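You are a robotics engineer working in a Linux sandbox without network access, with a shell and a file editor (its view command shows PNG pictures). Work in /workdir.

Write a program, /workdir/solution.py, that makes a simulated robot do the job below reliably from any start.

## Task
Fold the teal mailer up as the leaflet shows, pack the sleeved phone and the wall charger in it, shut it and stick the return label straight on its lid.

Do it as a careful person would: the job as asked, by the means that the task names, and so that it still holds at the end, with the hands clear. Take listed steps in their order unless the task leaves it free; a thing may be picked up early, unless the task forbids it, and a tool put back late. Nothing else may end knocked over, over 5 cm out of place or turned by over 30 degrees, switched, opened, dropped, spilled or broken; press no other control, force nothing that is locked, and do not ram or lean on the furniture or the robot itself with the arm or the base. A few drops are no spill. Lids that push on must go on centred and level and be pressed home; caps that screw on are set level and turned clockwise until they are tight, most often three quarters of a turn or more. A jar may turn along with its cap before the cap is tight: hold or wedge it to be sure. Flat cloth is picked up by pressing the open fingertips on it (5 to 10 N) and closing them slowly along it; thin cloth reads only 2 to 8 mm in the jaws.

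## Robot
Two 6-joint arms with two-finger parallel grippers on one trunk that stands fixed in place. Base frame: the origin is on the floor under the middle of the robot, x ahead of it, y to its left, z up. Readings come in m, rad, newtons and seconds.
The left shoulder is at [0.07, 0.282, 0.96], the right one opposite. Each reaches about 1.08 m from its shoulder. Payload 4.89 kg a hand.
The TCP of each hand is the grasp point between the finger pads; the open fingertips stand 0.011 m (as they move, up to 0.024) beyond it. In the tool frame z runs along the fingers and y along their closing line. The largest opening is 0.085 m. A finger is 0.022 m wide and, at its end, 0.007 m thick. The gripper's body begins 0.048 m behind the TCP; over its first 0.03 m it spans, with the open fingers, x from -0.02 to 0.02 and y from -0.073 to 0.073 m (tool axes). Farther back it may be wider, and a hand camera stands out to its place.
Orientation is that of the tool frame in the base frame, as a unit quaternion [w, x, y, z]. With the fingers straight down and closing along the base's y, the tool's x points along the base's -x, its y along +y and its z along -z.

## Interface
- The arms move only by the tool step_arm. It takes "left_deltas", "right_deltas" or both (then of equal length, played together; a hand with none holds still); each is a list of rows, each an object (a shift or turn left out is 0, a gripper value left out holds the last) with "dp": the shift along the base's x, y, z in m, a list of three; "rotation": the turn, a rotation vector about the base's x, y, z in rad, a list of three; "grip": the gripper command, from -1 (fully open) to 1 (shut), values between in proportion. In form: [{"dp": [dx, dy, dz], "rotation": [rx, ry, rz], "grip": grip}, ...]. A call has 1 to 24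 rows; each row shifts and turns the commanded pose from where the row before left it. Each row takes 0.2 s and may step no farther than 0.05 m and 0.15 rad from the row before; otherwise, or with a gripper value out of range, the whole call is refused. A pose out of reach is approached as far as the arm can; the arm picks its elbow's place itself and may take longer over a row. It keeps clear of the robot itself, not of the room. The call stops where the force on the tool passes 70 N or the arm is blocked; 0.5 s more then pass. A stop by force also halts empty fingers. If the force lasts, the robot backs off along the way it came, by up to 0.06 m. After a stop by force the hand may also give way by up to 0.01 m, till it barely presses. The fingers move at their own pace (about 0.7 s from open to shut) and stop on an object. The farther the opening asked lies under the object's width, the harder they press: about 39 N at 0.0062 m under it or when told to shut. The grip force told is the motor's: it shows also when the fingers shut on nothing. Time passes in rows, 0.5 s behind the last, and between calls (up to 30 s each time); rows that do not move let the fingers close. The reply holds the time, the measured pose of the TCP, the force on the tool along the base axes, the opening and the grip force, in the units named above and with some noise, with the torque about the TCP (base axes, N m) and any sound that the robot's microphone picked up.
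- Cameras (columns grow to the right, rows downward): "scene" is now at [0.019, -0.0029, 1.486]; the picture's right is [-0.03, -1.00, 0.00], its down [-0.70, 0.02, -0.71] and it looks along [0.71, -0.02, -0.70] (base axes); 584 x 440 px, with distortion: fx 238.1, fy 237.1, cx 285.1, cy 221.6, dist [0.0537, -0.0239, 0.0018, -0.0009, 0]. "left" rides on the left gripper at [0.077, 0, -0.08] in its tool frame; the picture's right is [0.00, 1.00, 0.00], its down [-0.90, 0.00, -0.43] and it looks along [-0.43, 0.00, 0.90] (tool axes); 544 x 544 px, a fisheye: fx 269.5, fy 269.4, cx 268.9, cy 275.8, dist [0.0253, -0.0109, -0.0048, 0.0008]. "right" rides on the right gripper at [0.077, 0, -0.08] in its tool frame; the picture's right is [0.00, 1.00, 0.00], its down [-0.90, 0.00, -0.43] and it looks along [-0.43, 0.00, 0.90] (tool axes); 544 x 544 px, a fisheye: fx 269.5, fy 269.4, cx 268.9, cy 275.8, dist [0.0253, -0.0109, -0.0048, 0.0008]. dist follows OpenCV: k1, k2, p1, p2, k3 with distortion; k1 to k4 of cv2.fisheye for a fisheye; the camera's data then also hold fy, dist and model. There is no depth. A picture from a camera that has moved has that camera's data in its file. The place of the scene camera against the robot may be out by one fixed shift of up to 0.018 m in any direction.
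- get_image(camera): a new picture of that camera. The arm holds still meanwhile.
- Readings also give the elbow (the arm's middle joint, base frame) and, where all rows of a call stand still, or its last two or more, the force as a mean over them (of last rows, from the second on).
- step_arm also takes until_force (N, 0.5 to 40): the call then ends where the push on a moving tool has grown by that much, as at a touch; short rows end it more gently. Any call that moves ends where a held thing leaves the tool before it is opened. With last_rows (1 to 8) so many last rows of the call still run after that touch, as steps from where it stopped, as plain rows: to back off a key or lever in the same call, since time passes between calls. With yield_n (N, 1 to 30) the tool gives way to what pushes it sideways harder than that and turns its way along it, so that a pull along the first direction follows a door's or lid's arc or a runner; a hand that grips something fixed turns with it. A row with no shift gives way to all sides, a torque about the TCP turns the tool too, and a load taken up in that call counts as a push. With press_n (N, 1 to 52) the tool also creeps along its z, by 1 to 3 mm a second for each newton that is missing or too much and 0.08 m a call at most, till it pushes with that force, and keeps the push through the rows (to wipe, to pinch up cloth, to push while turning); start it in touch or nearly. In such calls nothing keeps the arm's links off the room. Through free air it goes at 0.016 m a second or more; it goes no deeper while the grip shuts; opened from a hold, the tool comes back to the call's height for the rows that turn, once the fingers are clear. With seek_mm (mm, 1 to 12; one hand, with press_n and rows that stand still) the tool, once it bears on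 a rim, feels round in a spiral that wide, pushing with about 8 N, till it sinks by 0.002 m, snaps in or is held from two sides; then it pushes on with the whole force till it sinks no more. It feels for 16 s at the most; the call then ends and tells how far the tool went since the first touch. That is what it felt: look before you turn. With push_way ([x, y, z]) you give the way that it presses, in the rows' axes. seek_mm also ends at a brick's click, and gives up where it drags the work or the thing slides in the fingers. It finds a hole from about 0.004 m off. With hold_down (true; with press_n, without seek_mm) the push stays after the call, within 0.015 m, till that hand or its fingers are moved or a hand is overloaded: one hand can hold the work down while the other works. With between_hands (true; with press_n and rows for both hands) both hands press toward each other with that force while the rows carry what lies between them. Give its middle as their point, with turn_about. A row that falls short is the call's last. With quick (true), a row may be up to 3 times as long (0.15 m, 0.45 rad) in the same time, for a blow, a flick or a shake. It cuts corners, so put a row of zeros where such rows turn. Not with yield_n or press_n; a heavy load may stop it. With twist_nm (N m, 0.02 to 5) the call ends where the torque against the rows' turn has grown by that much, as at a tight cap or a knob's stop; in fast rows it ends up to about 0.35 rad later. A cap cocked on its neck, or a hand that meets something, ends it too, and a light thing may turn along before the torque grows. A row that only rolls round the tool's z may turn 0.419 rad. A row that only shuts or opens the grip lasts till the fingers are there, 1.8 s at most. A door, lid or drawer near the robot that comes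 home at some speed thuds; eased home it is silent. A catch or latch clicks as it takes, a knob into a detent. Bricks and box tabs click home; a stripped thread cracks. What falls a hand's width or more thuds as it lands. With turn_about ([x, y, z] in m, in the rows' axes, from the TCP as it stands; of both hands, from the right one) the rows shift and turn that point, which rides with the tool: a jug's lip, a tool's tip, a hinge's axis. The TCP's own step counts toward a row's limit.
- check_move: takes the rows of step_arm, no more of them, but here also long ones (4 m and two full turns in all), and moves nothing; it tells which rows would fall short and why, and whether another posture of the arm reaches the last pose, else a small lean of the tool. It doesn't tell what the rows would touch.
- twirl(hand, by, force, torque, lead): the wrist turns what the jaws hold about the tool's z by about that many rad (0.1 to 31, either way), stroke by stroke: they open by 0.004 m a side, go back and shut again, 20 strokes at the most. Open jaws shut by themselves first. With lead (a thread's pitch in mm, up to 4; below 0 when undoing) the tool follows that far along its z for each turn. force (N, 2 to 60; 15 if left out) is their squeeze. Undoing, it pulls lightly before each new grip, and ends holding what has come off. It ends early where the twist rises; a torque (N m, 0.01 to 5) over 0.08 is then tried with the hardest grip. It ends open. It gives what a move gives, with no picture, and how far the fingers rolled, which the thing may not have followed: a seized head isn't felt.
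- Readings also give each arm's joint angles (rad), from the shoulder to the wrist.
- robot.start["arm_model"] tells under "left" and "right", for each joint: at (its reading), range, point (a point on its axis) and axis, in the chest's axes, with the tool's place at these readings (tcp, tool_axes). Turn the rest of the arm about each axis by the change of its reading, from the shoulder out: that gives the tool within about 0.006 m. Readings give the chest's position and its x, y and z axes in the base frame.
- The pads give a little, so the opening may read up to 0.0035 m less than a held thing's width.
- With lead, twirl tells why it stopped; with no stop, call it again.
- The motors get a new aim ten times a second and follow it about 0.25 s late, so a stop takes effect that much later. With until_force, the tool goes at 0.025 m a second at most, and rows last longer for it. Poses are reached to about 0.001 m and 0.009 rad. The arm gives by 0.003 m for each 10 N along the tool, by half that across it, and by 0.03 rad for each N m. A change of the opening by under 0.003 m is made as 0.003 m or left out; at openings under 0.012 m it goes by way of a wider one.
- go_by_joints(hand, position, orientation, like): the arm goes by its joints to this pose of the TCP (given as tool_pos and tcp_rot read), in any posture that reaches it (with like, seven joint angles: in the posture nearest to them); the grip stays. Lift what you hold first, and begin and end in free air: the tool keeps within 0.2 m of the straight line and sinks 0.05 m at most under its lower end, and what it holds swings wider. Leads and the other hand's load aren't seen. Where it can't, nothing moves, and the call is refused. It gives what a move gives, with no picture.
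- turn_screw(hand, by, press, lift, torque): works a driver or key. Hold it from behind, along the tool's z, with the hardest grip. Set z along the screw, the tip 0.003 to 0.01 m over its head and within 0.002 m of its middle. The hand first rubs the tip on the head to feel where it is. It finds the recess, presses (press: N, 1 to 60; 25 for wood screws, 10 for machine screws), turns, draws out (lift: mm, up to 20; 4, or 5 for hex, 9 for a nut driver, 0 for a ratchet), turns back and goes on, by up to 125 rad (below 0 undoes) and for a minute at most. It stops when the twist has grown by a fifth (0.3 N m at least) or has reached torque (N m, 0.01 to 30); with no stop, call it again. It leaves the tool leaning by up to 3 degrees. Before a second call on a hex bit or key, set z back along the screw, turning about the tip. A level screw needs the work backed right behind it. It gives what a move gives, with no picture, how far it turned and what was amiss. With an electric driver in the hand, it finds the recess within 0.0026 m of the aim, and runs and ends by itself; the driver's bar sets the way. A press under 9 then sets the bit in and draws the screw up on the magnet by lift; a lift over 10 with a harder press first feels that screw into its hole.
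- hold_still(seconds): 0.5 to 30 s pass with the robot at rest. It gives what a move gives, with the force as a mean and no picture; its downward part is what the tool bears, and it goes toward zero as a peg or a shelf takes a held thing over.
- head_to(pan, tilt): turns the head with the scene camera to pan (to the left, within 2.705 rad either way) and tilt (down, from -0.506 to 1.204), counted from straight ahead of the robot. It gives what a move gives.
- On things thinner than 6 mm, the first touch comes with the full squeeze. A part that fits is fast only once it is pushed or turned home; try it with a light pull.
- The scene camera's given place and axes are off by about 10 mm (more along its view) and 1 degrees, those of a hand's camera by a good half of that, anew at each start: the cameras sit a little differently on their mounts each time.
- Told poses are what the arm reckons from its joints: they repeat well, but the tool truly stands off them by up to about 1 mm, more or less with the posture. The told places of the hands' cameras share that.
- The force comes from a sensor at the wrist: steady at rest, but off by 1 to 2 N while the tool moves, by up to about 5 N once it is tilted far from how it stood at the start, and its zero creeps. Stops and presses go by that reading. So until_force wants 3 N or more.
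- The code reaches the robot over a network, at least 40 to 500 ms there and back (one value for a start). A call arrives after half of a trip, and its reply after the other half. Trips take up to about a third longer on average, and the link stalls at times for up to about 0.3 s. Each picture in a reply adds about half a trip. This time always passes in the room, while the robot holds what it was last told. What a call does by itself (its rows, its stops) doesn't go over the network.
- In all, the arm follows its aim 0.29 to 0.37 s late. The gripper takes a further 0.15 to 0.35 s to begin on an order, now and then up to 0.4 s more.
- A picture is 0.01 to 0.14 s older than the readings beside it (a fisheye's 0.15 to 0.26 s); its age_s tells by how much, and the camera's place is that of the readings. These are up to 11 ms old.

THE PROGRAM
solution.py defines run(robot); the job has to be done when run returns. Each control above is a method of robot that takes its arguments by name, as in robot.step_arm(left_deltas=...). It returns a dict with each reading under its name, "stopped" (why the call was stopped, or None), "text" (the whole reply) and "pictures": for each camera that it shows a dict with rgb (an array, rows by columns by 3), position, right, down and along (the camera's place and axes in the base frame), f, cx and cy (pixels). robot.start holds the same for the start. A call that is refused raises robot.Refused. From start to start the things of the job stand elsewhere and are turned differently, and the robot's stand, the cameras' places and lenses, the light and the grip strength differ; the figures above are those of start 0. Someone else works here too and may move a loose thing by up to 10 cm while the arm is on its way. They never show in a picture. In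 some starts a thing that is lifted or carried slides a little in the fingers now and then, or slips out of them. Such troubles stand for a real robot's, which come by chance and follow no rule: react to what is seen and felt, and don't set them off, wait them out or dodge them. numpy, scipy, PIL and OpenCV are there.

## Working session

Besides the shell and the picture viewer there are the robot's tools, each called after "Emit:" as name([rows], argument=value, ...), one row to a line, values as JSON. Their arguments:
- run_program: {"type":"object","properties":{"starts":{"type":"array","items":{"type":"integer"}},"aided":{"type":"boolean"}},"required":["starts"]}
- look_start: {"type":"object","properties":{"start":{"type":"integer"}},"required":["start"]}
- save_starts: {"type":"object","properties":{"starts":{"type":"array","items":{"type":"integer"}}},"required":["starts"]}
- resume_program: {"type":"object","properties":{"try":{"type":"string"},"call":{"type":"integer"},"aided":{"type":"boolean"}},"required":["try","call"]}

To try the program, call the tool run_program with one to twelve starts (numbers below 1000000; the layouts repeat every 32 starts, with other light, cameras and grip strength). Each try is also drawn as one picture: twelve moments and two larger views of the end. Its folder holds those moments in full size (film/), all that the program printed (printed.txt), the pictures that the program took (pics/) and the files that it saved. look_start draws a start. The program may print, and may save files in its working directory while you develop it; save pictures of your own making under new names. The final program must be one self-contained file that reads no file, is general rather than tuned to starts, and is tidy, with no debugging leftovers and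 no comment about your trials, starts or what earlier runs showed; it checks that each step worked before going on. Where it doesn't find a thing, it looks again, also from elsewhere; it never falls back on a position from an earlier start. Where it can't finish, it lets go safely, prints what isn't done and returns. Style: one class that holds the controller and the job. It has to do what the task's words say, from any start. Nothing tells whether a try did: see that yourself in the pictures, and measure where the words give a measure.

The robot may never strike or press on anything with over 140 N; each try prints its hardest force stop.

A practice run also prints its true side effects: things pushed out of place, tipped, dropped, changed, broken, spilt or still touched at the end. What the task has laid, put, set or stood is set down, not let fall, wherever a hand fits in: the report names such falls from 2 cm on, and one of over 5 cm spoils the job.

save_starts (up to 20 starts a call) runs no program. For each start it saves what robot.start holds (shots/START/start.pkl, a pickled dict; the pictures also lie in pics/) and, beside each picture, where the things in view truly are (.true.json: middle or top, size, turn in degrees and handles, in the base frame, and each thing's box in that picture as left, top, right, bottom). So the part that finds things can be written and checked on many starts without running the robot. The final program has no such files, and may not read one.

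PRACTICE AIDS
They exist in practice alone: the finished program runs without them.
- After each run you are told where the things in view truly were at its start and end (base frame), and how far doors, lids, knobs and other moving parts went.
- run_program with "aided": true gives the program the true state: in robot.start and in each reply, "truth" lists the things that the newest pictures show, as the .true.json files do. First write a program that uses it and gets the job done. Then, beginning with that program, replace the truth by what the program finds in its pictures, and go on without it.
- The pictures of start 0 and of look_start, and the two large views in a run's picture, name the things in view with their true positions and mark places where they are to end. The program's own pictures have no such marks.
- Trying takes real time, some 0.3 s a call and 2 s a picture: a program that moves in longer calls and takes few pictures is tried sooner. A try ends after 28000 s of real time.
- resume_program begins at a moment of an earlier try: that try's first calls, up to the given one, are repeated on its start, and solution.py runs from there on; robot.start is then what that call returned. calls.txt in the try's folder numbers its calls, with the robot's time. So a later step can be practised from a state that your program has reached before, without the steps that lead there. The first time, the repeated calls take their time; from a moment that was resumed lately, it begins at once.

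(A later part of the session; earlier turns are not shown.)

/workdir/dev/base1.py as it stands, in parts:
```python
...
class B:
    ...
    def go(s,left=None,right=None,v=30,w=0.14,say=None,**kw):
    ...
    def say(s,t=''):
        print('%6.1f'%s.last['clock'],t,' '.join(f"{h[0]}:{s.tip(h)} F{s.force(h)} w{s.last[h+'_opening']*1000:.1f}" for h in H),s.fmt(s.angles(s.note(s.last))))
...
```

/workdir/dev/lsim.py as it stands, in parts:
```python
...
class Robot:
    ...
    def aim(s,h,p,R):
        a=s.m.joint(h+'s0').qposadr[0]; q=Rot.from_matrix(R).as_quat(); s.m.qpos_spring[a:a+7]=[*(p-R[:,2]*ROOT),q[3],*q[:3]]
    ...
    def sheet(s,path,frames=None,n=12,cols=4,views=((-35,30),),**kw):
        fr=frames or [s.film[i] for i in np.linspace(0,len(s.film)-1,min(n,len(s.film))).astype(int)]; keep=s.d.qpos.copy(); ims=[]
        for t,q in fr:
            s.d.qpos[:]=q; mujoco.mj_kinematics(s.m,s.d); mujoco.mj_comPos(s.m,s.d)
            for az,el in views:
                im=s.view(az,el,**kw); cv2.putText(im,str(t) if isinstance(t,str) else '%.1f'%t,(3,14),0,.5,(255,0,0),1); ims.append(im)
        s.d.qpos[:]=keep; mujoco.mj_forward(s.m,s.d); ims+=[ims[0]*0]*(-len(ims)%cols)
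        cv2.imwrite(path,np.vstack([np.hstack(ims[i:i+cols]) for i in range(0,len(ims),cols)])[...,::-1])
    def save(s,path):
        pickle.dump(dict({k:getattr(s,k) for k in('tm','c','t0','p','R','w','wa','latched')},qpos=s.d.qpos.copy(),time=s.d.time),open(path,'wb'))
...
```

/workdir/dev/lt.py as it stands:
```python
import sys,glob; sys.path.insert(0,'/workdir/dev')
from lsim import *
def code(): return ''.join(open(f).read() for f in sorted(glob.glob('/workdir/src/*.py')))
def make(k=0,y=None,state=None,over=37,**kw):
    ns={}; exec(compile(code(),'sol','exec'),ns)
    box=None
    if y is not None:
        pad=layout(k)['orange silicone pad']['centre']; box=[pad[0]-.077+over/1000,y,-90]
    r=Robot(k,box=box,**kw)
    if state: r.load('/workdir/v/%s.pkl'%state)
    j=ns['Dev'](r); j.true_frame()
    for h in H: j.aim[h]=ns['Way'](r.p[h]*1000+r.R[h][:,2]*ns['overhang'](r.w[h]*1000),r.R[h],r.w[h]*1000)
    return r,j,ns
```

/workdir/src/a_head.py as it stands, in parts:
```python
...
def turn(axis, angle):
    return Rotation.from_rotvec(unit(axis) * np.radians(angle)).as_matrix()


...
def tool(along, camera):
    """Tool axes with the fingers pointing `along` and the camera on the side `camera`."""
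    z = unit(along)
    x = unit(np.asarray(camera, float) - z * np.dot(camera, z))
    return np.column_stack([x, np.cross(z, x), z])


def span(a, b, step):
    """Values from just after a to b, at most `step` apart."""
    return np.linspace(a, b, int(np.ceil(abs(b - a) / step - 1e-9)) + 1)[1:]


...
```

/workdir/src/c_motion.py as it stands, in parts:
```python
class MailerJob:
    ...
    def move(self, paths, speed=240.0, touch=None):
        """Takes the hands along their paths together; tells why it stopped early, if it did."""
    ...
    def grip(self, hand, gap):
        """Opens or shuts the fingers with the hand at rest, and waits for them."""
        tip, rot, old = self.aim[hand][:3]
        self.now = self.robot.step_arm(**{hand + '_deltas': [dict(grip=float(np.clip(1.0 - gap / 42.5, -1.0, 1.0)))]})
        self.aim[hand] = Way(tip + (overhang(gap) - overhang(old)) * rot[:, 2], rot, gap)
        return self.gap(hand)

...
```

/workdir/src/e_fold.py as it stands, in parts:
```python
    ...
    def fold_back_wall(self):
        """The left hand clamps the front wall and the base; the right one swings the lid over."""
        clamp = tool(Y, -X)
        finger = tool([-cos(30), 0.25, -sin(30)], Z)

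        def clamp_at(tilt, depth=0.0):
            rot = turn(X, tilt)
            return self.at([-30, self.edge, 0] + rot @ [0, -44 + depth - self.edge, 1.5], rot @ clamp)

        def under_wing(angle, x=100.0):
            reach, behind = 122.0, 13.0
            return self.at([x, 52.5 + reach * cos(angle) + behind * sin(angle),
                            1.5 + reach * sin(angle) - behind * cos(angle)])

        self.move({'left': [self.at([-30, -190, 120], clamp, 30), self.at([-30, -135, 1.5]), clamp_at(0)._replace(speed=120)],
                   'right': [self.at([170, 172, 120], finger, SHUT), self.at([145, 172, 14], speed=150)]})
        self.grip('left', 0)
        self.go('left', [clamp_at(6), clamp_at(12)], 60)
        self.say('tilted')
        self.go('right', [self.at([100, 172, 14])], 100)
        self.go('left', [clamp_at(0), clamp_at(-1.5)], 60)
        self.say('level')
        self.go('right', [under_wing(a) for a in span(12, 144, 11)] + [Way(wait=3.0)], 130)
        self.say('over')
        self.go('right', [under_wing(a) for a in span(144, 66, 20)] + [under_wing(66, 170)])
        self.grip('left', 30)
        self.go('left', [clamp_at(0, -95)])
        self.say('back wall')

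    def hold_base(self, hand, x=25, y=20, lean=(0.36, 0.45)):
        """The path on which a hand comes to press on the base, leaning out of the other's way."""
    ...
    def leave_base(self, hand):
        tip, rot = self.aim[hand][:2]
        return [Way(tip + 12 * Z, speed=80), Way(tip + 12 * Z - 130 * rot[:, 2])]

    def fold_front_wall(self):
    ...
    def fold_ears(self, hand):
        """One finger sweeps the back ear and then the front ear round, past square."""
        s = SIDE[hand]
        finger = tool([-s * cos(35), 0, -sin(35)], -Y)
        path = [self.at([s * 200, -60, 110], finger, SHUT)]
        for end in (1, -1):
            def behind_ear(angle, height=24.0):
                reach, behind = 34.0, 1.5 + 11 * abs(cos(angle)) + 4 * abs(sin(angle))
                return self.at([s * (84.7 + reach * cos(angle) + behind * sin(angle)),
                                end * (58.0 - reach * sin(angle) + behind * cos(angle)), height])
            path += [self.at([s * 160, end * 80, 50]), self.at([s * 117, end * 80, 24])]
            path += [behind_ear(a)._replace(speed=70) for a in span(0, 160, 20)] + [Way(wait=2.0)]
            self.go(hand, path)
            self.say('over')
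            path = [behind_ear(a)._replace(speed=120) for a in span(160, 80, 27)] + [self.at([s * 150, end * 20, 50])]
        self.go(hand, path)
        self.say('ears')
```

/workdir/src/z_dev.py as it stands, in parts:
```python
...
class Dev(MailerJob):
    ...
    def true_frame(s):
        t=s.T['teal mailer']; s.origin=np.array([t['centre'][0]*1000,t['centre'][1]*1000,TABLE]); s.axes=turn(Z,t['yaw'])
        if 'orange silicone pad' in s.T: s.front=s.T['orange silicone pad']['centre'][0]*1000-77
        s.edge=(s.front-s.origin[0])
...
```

```bash
cd /workdir; python3 - <<'EOF'
s=open('src/e_fold.py').read()
s=s.replace("finger = tool([-cos(30), 0.25, -sin(30)], Z)","inward = [-cos(28), 0.08, -sin(28)]")
s=s.replace("""        def under_wing(angle, x=100.0):
            reach, behind = 122.0, 13.0
            return self.at([x, 52.5 + reach * cos(angle) + behind * sin(angle),
                            1.5 + reach * sin(angle) - behind * cos(angle)])
""","""        def under_wing(angle, x=58.0):
            reach, behind, roll = 112.0, 12.0, min(angle, 90)
            return self.at([x, 52.5 + reach * cos(angle) + behind * sin(angle),
                            1.5 + reach * sin(angle) - behind * cos(angle)], tool(inward, [0, -sin(roll), cos(roll)]))
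""")
s=s.replace("[self.at([170, 172, 120], finger, SHUT), self.at([145, 172, 14], speed=150)]","[self.at([170, 165, 120], tool(inward, Z), SHUT), self.at([145, 165, 15], speed=150)]")
s=s.replace("self.go('right', [self.at([100, 172, 14])], 100)\n        self.go('left', [clamp_at(0), clamp_at(-1.5)], 60)","self.go('right', [self.at([100, 165, 15]), under_wing(22)], 100)\n        self.go('left', [clamp_at(0), clamp_at(-1.5)], 60)")
s=s.replace("span(12, 144, 11)","span(22, 146, 11)").replace("span(144, 66, 20)] + [under_wing(66, 170)]","span(146, 68, 20)] + [under_wing(68, 170)]")
s=s.replace("path += [self.at([s * 160, end * 80, 50]), self.at([s * 117, end * 80, 24])]","path += [self.at([s * 160, end * 90, 40]), self.at([s * 117, end * 90, 24])]")
s=s.replace("span(0, 160, 20)","span(0, 168, 21)").replace("span(160, 80, 27)","span(168, 80, 30)")
s+='''
    def fold_side_wall(self, hand):
        """Pinches the inner wall where it overhangs the table and creases the wall's three folds."""
        s = SIDE[hand]

        def pinch(outer, inner, depth=0.0):
            top = np.array([88 + 58.5 * cos(outer), 1.5 + 58.5 * sin(outer)])
            top += 6.5 * np.array([cos(outer + inner / 2), sin(outer + inner / 2)])
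            way = np.array([cos(outer + inner), sin(outer + inner)])
            x, z = top + 36 * way
            return self.at([s * x, self.edge - 4 + depth, z], tool(Y, [-s * way[0], 0, -way[1]]))

        self.go(hand, [self.at([s * 190, -130, 60], pinch(0, 0).rot @ np.eye(3), 30)._replace(rot=pinch(0, 0).rot),
                       pinch(0, 0, -50), pinch(0, 0)._replace(speed=120)])
        self.grip(hand, 0)
        self.say('pinched')
        self.go(hand, [pinch(a, 0) for a in span(0, 96, 8)] + [Way(wait=2.0)], 120)
        self.say('up')
        self.go(hand, [pinch(96 - 74 * t, 130 * t) for t in span(0, 1, 0.08)] + [Way(wait=2.5)], 120)
        self.say('rolled')
        self.go(hand, [pinch(22 + 26 * t, 130 - 62 * t) for t in span(0, 1, 0.25)], 120)
        self.grip(hand, 30)
        self.go(hand, [pinch(48, 68, -60)])
        self.say('creased')

    def lock_side_wall(self, hand):
        """One finger holds the outer wall up from outside; the other turns the inner wall down to it."""
        s = SIDE[hand]

        def jaws(outside, inside):
            across = np.subtract(outside, inside)
            gap = np.linalg.norm(across)
            along = np.array([s * across[1], 0, -across[0]]) / gap
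            x, z = np.add(outside, inside) / 2
            return self.at([s * x, -5, z], tool(along * cos(20) + Y * sin(20), -Y), gap)

        def rolling(angle):
            inside = np.array([82 + 42 * cos(angle) - 1.5 * sin(angle), 61 + 42 * sin(angle) + 1.5 * cos(angle)])
            return jaws([89.5, min(45, inside[1])], inside)

        def wide(x, z):
            return jaws([x, z], [x - 60, z + 60])

        self.go(hand, [self.at([s * 190, -100, 130]), wide(185, 85), wide(135, 32), wide(120, 32)._replace(speed=80)])
        self.say('straddle')
        self.go(hand, [wide(104, 40), wide(89.5, 45)], 60)
        self.say('raised')
        self.go(hand, [rolling(a) for a in span(135, 210, 10)], 40)
        self.say('half')
        self.go(hand, [rolling(a) for a in span(210, 255, 9)], 25)
        self.say('down')
        self.go(hand, [rolling(270)._replace(gap=6, speed=25), Way(wait=1.0)])
        self.say('shut')
        self.grip(hand, 30)
        self.go(hand, [Way(self.aim[hand].tip - 110 * self.aim[hand].rot[:, 2])])
        self.say('locked')
'''
open('src/e_fold.py','w').write(s)
EOF
cat > dev/t1.py <<'EOF'
from lt import *
r,j,ns=make(0,y=-0.15,over=25)
j.fold_back_wall(); j.true_frame(); j.fold_front_wall(); j.true_frame(); j.fold_ears('left')
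j.move({'right':j.leave_base('right')+[j.at([220,-60,160])]}); j.go('left',[j.at([-160,-40,150])]+j.hold_base('left')); j.true_frame(); j.fold_ears('right')
r.save('/workdir/v/s1.pkl'); j.true_frame(); j.frames=j.frames[:3]
j.fold_side_wall('right'); j.lock_side_wall('right')
r.sheet('/workdir/v/a.png',j.frames,cols=4,views=((-15,25),),size=420)
EOF
cd dev; time python3 t1.py
```

```text
  9.1 #4 tilted: B=-1 Lid=-1 box(-0 -1 y0 t12) l(-30 -44 -2)F(0 0 0)w3 r(145 165 15)F(0 0 0)w1
        l.pad-base:7 l.pad-F:4
 12.1 #6 level: F=2 B=14 Lid=5 rW=33 box(-10 3 y8 t2) l(-32 -44 5)F(-1 -1 1)w3 r(59 161 31)F(1 1 -2)w1
        l.pad-base:18 l.pad-F:8 r.fol-rW:4 r.link-rW:6 r.pad-rW:0
 19.9 #8 over: F=1 B=136 Lid=24 lBE=-3 rBE=-3 rW=15 box(-12 4 y11 t0) l(-30 -44 2)F(-0 -1 -1)w3 r(58 -33 75)F(0 1 2)w1
        l.pad-base:38 l.pad-F:12 r.fol-rW:2 r.pad-rW:8 r.link-rW:12 r.pad-Lid:2 r.fol-Lid:1
 24.4 #11 back wall: F=0 B=78 Lid=9 lBE=0 rBE=0 box(-12 4 y11 t0) l(-30 -139 1)F(0 0 0)w30 r(170 106 101)F(0 0 0)w2
        l.pad-base:14 l.pad-F:5 r.fol-Lid:1 r.fol-rW:1 r.link-rW:1
 28.0 #12 held:  box(-0 0 y0 t0) l(-35 -125 -22)F(0 0 0)w1 r(24 22 7)F(8 -0 25)w1
        r.pad-base:28
 35.4 #14 over: F=136 lFE=-3 rFE=-3 box(-1 2 y-1 t0) l(-35 -21 33)F(-0 -6 5)w1 r(20 23 7)F(0 1 19)w1
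        r.pad-base:25 l.fol-F:2 l.pad-F:3
 37.0 #15 front wall: F=79 lFE=0 rFE=0 box(-1 2 y-1 t0) l(-60 -120 60)F(0 0 0)w2 r(19 23 7)F(0 1 19)w1
        r.pad-base:19 l.pad-F:3
 45.8 #17 over: B=68 lBE=161 box(0 -0 y0 t0) l(-54 37 24)F(-1 -2 0)w2 r(21 21 7)F(0 0 19)w1
        r.pad-base:19 l.fol-lBE:1 r.body-rW:0 l.pad-lBE:4
 53.4 #19 over: F=70 B=78 lFE=161 lBE=94 box(0 0 y-0 t0) l(-54 -37 24)F(-1 2 0)w1 r(21 20 7)F(0 -0 19)w1
        r.pad-base:19 l.pad-lBE:2 l.fol-lFE:1 l.pad-lFE:5
 55.0 #20 ears: F=79 lFE=95 box(0 0 y-0 t0) l(-150 -20 50)F(0 0 0)w2 r(21 20 7)F(0 -0 19)w1
        r.pad-base:19 l.pad-lFE:2
 68.2 #24 over: B=69 rBE=160 box(0 1 y-0 t0) l(-24 24 9)F(-0 -0 20)w1 r(54 37 24)F(1 -1 0)w1
        r.pad-base:19 l.pad-base:29 r.fol-rBE:1 r.pad-rBE:4 r.outer-rW:3 r.drv-rW:1
 75.8 #26 over: F=70 B=78 rFE=162 rBE=94 box(0 1 y-0 t0) l(-24 24 9)F(-0 -0 20)w1 r(54 -37 24)F(1 2 0)w1
        l.pad-base:20 r.pad-rBE:2 r.fol-rFE:1 r.pad-rFE:6
 77.4 #27 ears: F=79 rFE=95 box(0 1 y-0 t0) l(-24 24 9)F(-0 -0 20)w1 r(150 -20 50)F(0 0 0)w2
        l.pad-base:20 r.pad-rFE:2
   >> the force on the tool passed 70 N
   >> the force on the tool passed 70 N
 82.2 #29 pinched:  box(0 0 y-0 t0) l(-24 23 9)F(-0 0 20)w1 r(189 -67 -6)F(-5 -76 -3)w13
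        l.pad-base:20 r.pad-table:80 !! right limit 0.16
   >> the force on the tool passed 70 N
 82.8 #30 up:  box(0 0 y-0 t0) l(-24 23 9)F(-0 0 20)w1 r(189 -67 -6)F(-5 -83 -3)w12
        r.pad-table:86 l.pad-base:20 !! right limit 0.10
   >> the force on the tool passed 70 N
 83.5 #31 rolled:  box(0 0 y-0 t0) l(-24 23 9)F(-0 0 20)w1 r(189 -67 -6)F(-4 -83 -4)w12
        r.pad-table:87 l.pad-base:20 !! right limit 0.10
   >> the force on the tool passed 70 N
   >> the force on the tool passed 70 N
   >> the force on the tool passed 70 N
 85.3 #34 creased:  box(0 0 y-0 t0) l(-24 23 9)F(-0 0 20)w1 r(188 -67 4)F(-5 -81 8)w30
        r.pad-table:86 l.pad-base:20 !! right limit 0.10
   >> the force on the tool passed 70 N
 85.9 #35 straddle:  box(0 0 y-0 t0) l(-24 23 9)F(-0 0 20)w1 r(188 -67 4)F(-4 -74 3)w31
        r.pad-table:69 l.pad-base:20 !! right limit 0.10
   >> the force on the tool passed 70 N
 86.6 #36 raised:  box(0 0 y-0 t0) l(-24 23 9)F(-0 0 20)w1 r(188 -67 4)F(-3 -76 3)w31
        r.pad-table:75 l.pad-base:20 !! right limit 0.11
   >> the force on the tool passed 70 N
 87.2 #37 half:  box(0 0 y-0 t0) l(-24 23 9)F(-0 0 20)w1 r(185 -71 29)F(-3 -42 31)w83
        r.pad-table:75 l.pad-base:20 !! right limit 0.12
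   >> the force on the tool passed 70 N
 88.0 #38 down:  box(0 0 y-0 t0) l(-24 23 9)F(-0 0 20)w1 r(185 -65 12)F(-1 -69 15)w51
        r.pad-table:71 l.pad-base:20 !! right limit 0.21
   >> the force on the tool passed 70 N
 88.6 #39 shut:  box(0 0 y-0 t0) l(-24 23 9)F(-0 0 20)w1 r(187 -66 -7)F(1 -81 -5)w14
        r.pad-table:79 l.pad-base:20 !! right limit 0.20
   >> the force on the tool passed 70 N
 90.4 #41 locked:  box(0 0 y-0 t0) l(-24 23 9)F(-0 0 20)w1 r(176 -156 26)F(0 0 0)w30
        r.pad-table:79 l.pad-base:20 !! right limit 0.20
real	0m16.941s
user	0m16.369s
sys	0m0.191s
```

View /workdir/v/a.png

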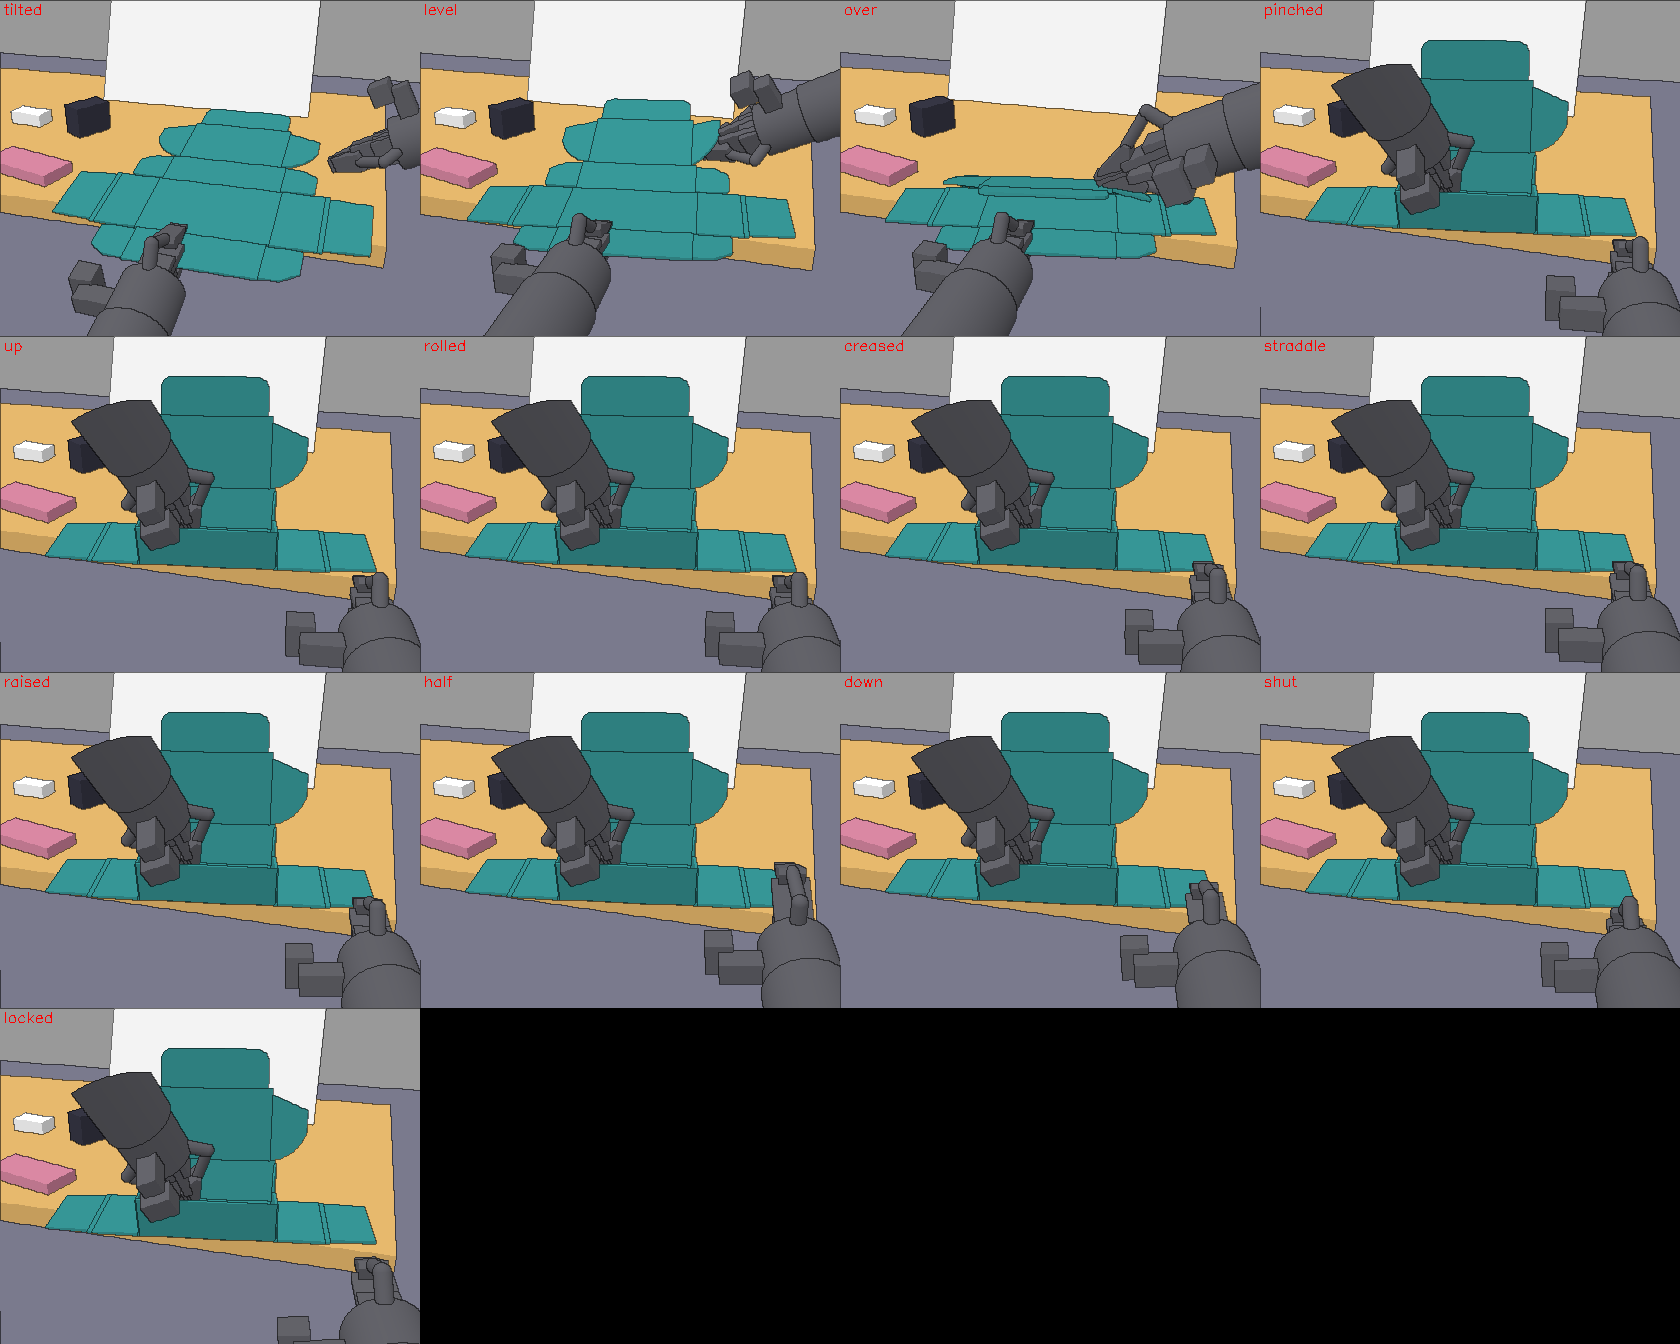

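```bash
cd /workdir; cat > src/e_fold.py <<'EOF'

    # ------------------------------------------------------------------ folding

    def touching(self, point, normal, rot, **rest):
        """The waypoint at which the shut fingertips touch a face at `point`, from the side `normal`."""
        normal = np.asarray(normal, float)
        stand_off = 11.0 * abs(rot[:, 0] @ normal) + 7.3 * abs(rot[:, 1] @ normal)
        return self.at(np.asarray(point, float) + stand_off * normal, rot, **rest)

    def behind(self, hinge, outward, angle, reach, rot, **rest):
        """The fingertips on the outer face of a panel that is folded up by `angle` about a level crease."""
        outward = np.asarray(outward, float)
        normal = sin(angle) * outward - cos(angle) * Z
        point = np.asarray(hinge, float) + reach * (cos(angle) * outward + sin(angle) * Z) + CARD / 2 * normal
        return self.touching(point, normal, rot, **rest)

    def press_path(self, spot, along, camera):
        """The path on which a hand comes down to hold the card against the table."""
        rot = tool(along, camera)
        tip = self.touching([*spot, CARD], Z, rot).tip
        rot = self.axes @ rot
        return [Way(tip + 90 * Z - 40 * rot[:, 2], rot, SHUT), Way(tip + 10 * Z), Way(tip - 8 * Z, speed=50)]

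    def hold_base(self, hand):
        s = SIDE[hand]
        return self.press_path([s * 22, 18], [-s * 0.4, 0.36, -1], [s * 0.3, -1, 0])

    def lift_off(self, hand):
        tip, rot = self.aim[hand][:2]
        return [Way(tip + 14 * Z, speed=80), Way(tip + 100 * Z - 40 * rot[:, 2])]

    def fold_back_wall(self):
        """The left hand clamps the front wall and the base; the right one swings the lid over."""
        clamp = tool(Y, -X)

        def clamp_at(tilt, lift=0.0, depth=0.0):
            return self.at([-30, -43 + depth, 1.5 + lift], turn(X, tilt) @ clamp)

        def under_lid(angle, x=58.0):
            t = min(angle, 90) / 90
            rot = tool([-cos(20 + 12 * t), 0.25 * (1 - t), -sin(20 + 12 * t)], [0, -sin(90 * t), cos(90 * t)])
            return self.behind([x, 52.5, 1.5], Y, angle, 108, rot)

        self.move({'left': [self.at([-30, -190, 120], clamp, 30), clamp_at(0, 0, -90), clamp_at(0)._replace(speed=120)],
                   'right': [self.at([190, 150, 130], None, SHUT)._replace(rot=under_lid(16).rot), under_lid(16, 150)]})
        self.grip('left', 0)
        self.go('left', [clamp_at(16, 26)], 50)
        self.say('tilted')
        self.go('right', [under_lid(16)], 150)
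        self.move({'left': [clamp_at(0), clamp_at(-1.5)], 'right': [Way(wait=0.2), under_lid(28)]}, 40)
        self.say('level')
        self.go('right', [under_lid(a) for a in span(28, 146, 12)] + [Way(wait=3.0)], 130)
        self.say('over')
        self.go('right', [under_lid(a) for a in span(146, 64, 21)] + [under_lid(64, 170)])
        self.grip('left', 30)
        self.go('left', [clamp_at(0, 0, -95)])
        self.say('back wall')

    def fold_front_wall(self):
        finger = tool([0, cos(41), -sin(41)], -Y)

        def under_wall(angle):
            return self.behind([-35, -52.5, 1.5], -Y, angle, 45, finger)

        self.move({'left': [self.at([-35, -150, -22], finger, SHUT), self.at([-35, -125, -22])],
                   'right': [self.at([170, 0, 150])] + self.press_path([25, 24], [-0.5, 0.15, -1], [0.5, -1, 0])})
        self.say('held')
        self.go('left', [self.at([-35, -97, -20])] + [under_wall(a) for a in span(0, 142, 12)] + [Way(wait=3.0)], 70)
        self.say('over')
        self.go('left', [under_wall(a) for a in span(142, 70, 24)] + [self.at([-60, -120, 60])], 150)
        self.say('front wall')

    def fold_ears(self, hand):
        """One finger sweeps the back ear and then the front ear round, past square."""
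        s = SIDE[hand]
        finger = tool([-s * cos(35), 0, -sin(35)], -Y)
        path = [self.at([s * 200, -60, 110], finger, SHUT)]
        for end in (1, -1):
            def behind_ear(angle, height=24.0):
                reach, behind = 34.0, 1.5 + 11 * abs(cos(angle)) + 4 * abs(sin(angle))
                return self.at([s * (84.7 + reach * cos(angle) + behind * sin(angle)),
                                end * (58.0 - reach * sin(angle) + behind * cos(angle)), height])
            path += [self.at([s * 160, end * 90, 40]), self.at([s * 117, end * 90, 24])]
            path += [behind_ear(a)._replace(speed=70) for a in span(0, 164, 21)] + [Way(wait=2.0)]
            self.go(hand, path)
            self.say('over')
            path = [behind_ear(a)._replace(speed=120) for a in span(164, 80, 30)] + [self.at([s * 150, end * 20, 50])]
        self.go(hand, path)
        self.say('ears')

    def crease_inner_wall(self, hand):
        """The other hand pins the outer wall while a finger turns the inner wall up and over."""
        s, holder = SIDE[hand], OTHER[hand]
        finger = tool([-s * 0.45, 0.62, -0.64], [s * 0.6, -0.8, 0])

        def under_wall(angle):
            y = np.interp(angle, [15, 45], [self.edge - 16, -15])
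            return self.behind([s * 150, y, 1.5 + 3 * sin(min(angle, 90))], s * X, angle, 44, finger)

        self.move({hand: [self.at([s * 215, -110, 40], finger, SHUT), self.at([s * 205, -75, -24])],
                   holder: self.lift_off(holder) + self.press_path([s * 128, 5], [s * 0.5, 0.2, -1], -s * X)})
        self.say('held')
        self.go(hand, [self.at([s * 195, self.edge - 16, -24])] + [under_wall(a) for a in span(0, 112, 12)] + [Way(wait=2.5)], 70)
        self.say('over')
        self.go(hand, [under_wall(a) for a in span(112, 45, 24)] + [self.at([s * 200, -100, 20])], 150)
        self.say('inner')

    def raise_outer_wall(self, hand):
        s, holder = SIDE[hand], OTHER[hand]
        finger = tool([-s * 0.45, 0.62, -0.64], [s * 0.6, -0.8, 0])

        def under_wall(angle):
            y = np.interp(angle, [15, 45], [self.edge - 16, -15])
            return self.behind([s * 88, y, 1.5], s * X, angle, 46, finger)

        self.move({hand: [self.at([s * 165, -85, -24])], holder: self.lift_off(holder) + self.hold_base(holder)})
        self.say('held')
        self.go(hand, [self.at([s * 135, self.edge - 16, -24])] + [under_wall(a) for a in span(0, 94, 12)] + [Way(wait=2.0)], 70)
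        self.say('over')
        self.go(hand, [under_wall(a) for a in span(94, 45, 25)] + [self.at([s * 170, -30, 50])], 150)
        self.say('outer')

    def lock_side_wall(self, hand):
        """One finger holds the outer wall up from outside; the other turns the inner wall down to it."""
        s = SIDE[hand]

        def jaws(outside, inside):
            across = np.subtract(outside, inside)
            gap = np.linalg.norm(across)
            along = np.array([s * across[1], 0, -across[0]]) / gap
            x, z = np.add(outside, inside) / 2
            return self.at([s * x, -3, z], tool(along * cos(15) + Y * sin(15), -Y), gap)

        def rolling(angle):
            inside = np.array([82 + 42 * cos(angle) - 1.5 * sin(angle), 61 + 42 * sin(angle) + 1.5 * cos(angle)])
            return jaws([89.5, min(45, inside[1])], inside)

        def wide(x, z):
            return jaws([x, z], [x - 85 * cos(58), z + 85 * sin(58)])

        self.go(hand, [wide(190, 60), wide(142, 36), wide(126, 34)._replace(speed=80)])
        self.say('straddle')
        self.go(hand, [wide(106, 41), wide(89.5, 45)], 60)
        self.say('raised')
        self.go(hand, [rolling(a) for a in span(135, 210, 10)], 40)
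        self.say('half')
        self.go(hand, [rolling(a) for a in span(210, 255, 9)], 25)
        self.say('down')
        self.go(hand, [rolling(270)._replace(gap=6, speed=25), Way(wait=1.0)])
        self.say('shut')
        self.grip(hand, 30)
        self.go(hand, [Way(self.aim[hand].tip - 110 * self.aim[hand].rot[:, 2])])
        self.say('locked')
EOF
cat > dev/t1.py <<'EOF'
from lt import *
r,j,ns=make(0,y=-0.15,over=25)
j.fold_back_wall(); j.true_frame(); j.fold_front_wall(); j.true_frame(); j.fold_ears('left')
j.move({'right':j.lift_off('right')+[j.at([220,-60,160])]}); j.go('left',[j.at([-160,-40,150])]+j.hold_base('left')); j.true_frame(); j.fold_ears('right')
r.save('/workdir/v/s1.pkl'); j.true_frame(); j.frames=j.frames[:3]
j.crease_inner_wall('right'); j.raise_outer_wall('right'); j.lock_side_wall('right')
r.sheet('/workdir/v/a.png',j.frames,cols=4,views=((-15,25),),size=400)
EOF
cd dev; time python3 t1.py
```

```text
  9.3 #4 tilted: B=-1 Lid=-1 box(0 -2 y-0 t16) l(-30 -43 27)F(-0 0 -1)w3 r(150 159 20)F(0 0 0)w1
        l.pad-base:8 l.pad-F:4
 12.3 #6 level: F=3 B=30 Lid=4 rW=25 box(-2 -0 y1 t2) l(-31 -43 5)F(-1 -1 2)w3 r(59 154 41)F(1 1 -2)w2
        l.pad-base:26 l.pad-F:9 r.link-rW:3 r.drv-rBE:0 r.outer-rBE:1
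 19.5 #8 over: F=1 B=138 Lid=12 lBE=-4 rBE=-4 rW=10 box(2 -2 y-3 t0) l(-30 -43 2)F(-0 -1 -1)w3 r(57 -28 74)F(0 2 2)w1
        l.pad-base:25 l.pad-F:8 r.link-rW:3 r.pad-Lid:3
 24.0 #11 back wall: F=0 B=78 Lid=1 lBE=0 rBE=0 box(2 -2 y-3 t0) l(-30 -138 1)F(0 0 0)w30 r(170 111 93)F(0 0 0)w2
        l.pad-base:12 l.pad-F:5 r.pad-Lid:3 r.link-rW:1
 27.8 #12 held:  box(-0 0 y0 t0) l(-35 -125 -22)F(0 0 0)w1 r(24 24 8)F(7 -2 27)w1
        r.pad-base:29
 35.2 #14 over: F=136 lFE=-2 rFE=-2 box(-1 2 y-1 t0) l(-35 -21 33)F(-0 -6 5)w1 r(20 26 9)F(0 1 21)w1
        r.pad-base:27 l.fol-F:2 l.pad-F:4
 36.8 #15 front wall: F=79 lFE=0 rFE=0 box(-1 2 y-1 t0) l(-60 -120 60)F(0 0 0)w2 r(20 26 9)F(0 1 21)w1
        r.pad-base:21 l.pad-F:4
 45.6 #17 over: B=70 lBE=157 box(0 -0 y0 t0) l(-56 35 24)F(-1 -1 0)w2 r(21 23 9)F(0 0 21)w1
        r.pad-base:21 l.fol-lBE:1 l.pad-lBE:4 r.body-Lid:0
 53.0 #19 over: F=71 B=78 lFE=157 lBE=92 box(0 0 y-0 t0) l(-56 -35 24)F(-1 2 1)w1 r(21 23 9)F(0 0 21)w1
        r.pad-base:21 l.pad-lBE:2 l.fol-lFE:1 l.pad-lFE:5
 54.6 #20 ears: F=79 lFE=92 box(0 0 y-0 t0) l(-150 -20 50)F(0 0 0)w2 r(21 23 9)F(0 0 21)w1
        r.pad-base:21 l.pad-lFE:2
 68.0 #24 over: B=70 rBE=156 box(0 1 y-0 t0) l(-20 22 9)F(-0 -0 21)w1 r(56 35 24)F(1 -1 0)w2
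        r.pad-base:21 l.pad-base:29 r.fol-rBE:1 r.pad-rBE:5
 75.4 #26 over: F=71 B=78 rFE=158 rBE=92 box(0 1 y-0 t0) l(-20 22 9)F(-0 -0 21)w1 r(56 -35 24)F(1 2 1)w1
        l.pad-base:21 r.pad-rBE:2 l.outer-lBE:1 r.fol-rFE:1 r.pad-rFE:5
 77.0 #27 ears: F=79 rFE=93 box(0 0 y-0 t0) l(-20 22 9)F(-0 -0 21)w1 r(150 -20 50)F(0 0 0)w2
        l.pad-base:21 r.pad-rFE:2
 81.4 #28 held: rT=1 box(-1 -1 y0 t0) l(129 5 9)F(-7 -3 27)w1 r(205 -75 -24)F(0 0 0)w1
        l.pad-base:21 l.pad-rO:28
 87.8 #30 over: rT=72 rI=36 box(-1 -1 y0 t0) l(132 7 9)F(-2 -0 22)w1 r(143 -14 48)F(3 -0 1)w1
        l.pad-rO:27 r.fol-rI:4 r.pad-rI:3 l.link-rI:1
 89.6 #31 inner: rT=39 rI=17 box(-1 -1 y0 t0) l(133 7 9)F(-1 -0 21)w1 r(200 -100 20)F(0 0 0)w2
        l.pad-rO:22 l.link-rI:1 r.pad-rI:3 r.fol-rI:1
 94.0 #32 held:  box(-2 -1 y-0 t0) l(-21 19 9)F(-6 -5 27)w1 r(165 -85 -24)F(0 0 0)w1
        l.pad-rO:21 l.pad-base:29
 99.2 #33 over: F=78 rFE=100 rBE=99 rO=92 box(0 4 y3 t0) l(-18 22 9)F(-1 0 21)w1 r(98 -15 47)F(3 -0 -0)w1
        l.pad-base:27 r.fol-rT:4 r.pad-rO:3 r.pad-rT:2 r.fol-rO:4
100.6 #34 outer: F=79 rFE=93 rBE=92 rO=50 box(0 4 y3 t0) l(-18 22 9)F(-0 0 21)w1 r(170 -30 50)F(0 0 0)w2
        l.pad-base:21 r.pad-rO:3 r.fol-rO:1 r.fol-rT:1
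103.8 #35 straddle:  box(0 4 y3 t0) l(-18 22 9)F(-0 0 21)w1 r(103 -3 70)F(0 0 0)w85
        l.pad-base:21
105.2 #36 raised: rFE=95 rBE=95 rO=91 box(-0 4 y3 t0) l(-18 22 9)F(-0 0 21)w1 r(69 -3 79)F(3 -1 -1)w85
        l.pad-base:21 r.pad-rO:3
107.8 #37 half: B=79 rFE=100 rBE=100 rO=92 rT=70 rI=56 box(-0 4 y3 t0) l(-18 22 9)F(-0 0 21)w1 r(68 -2 40)F(-0 0 4)w43
        l.pad-base:21 r.pad-rO:6 r.pad-rI:3
109.8 #38 down: F=80 B=80 rFE=92 rBE=92 rO=91 rT=69 rI=101 box(-0 4 y3 t0) l(-18 22 9)F(-0 0 21)w1 r(81 -2 21)F(1 0 4)w17
        l.pad-base:21 r.pad-rI:3 r.pad-rO:6
   >> sound: a click
111.8 #39 shut: F=83 B=83 rFE=90 rBE=90 rO=90 rT=90 rI=90 box(-1 4 y2 t0) l(-18 22 9)F(-0 0 21)w1 r(85 -3 20)F(-2 -1 4)w9
        l.pad-base:21 r.pad-rO:33 r.pad-rI:27
114.0 #41 locked:  box(-1 4 y2 t0) l(-18 22 9)F(-0 0 21)w1 r(86 -32 126)F(0 0 0)w30
        l.pad-base:21 r.pad-rO:18 r.pad-rI:20
real	0m26.024s
user	0m25.417s
sys	0m0.187s
```

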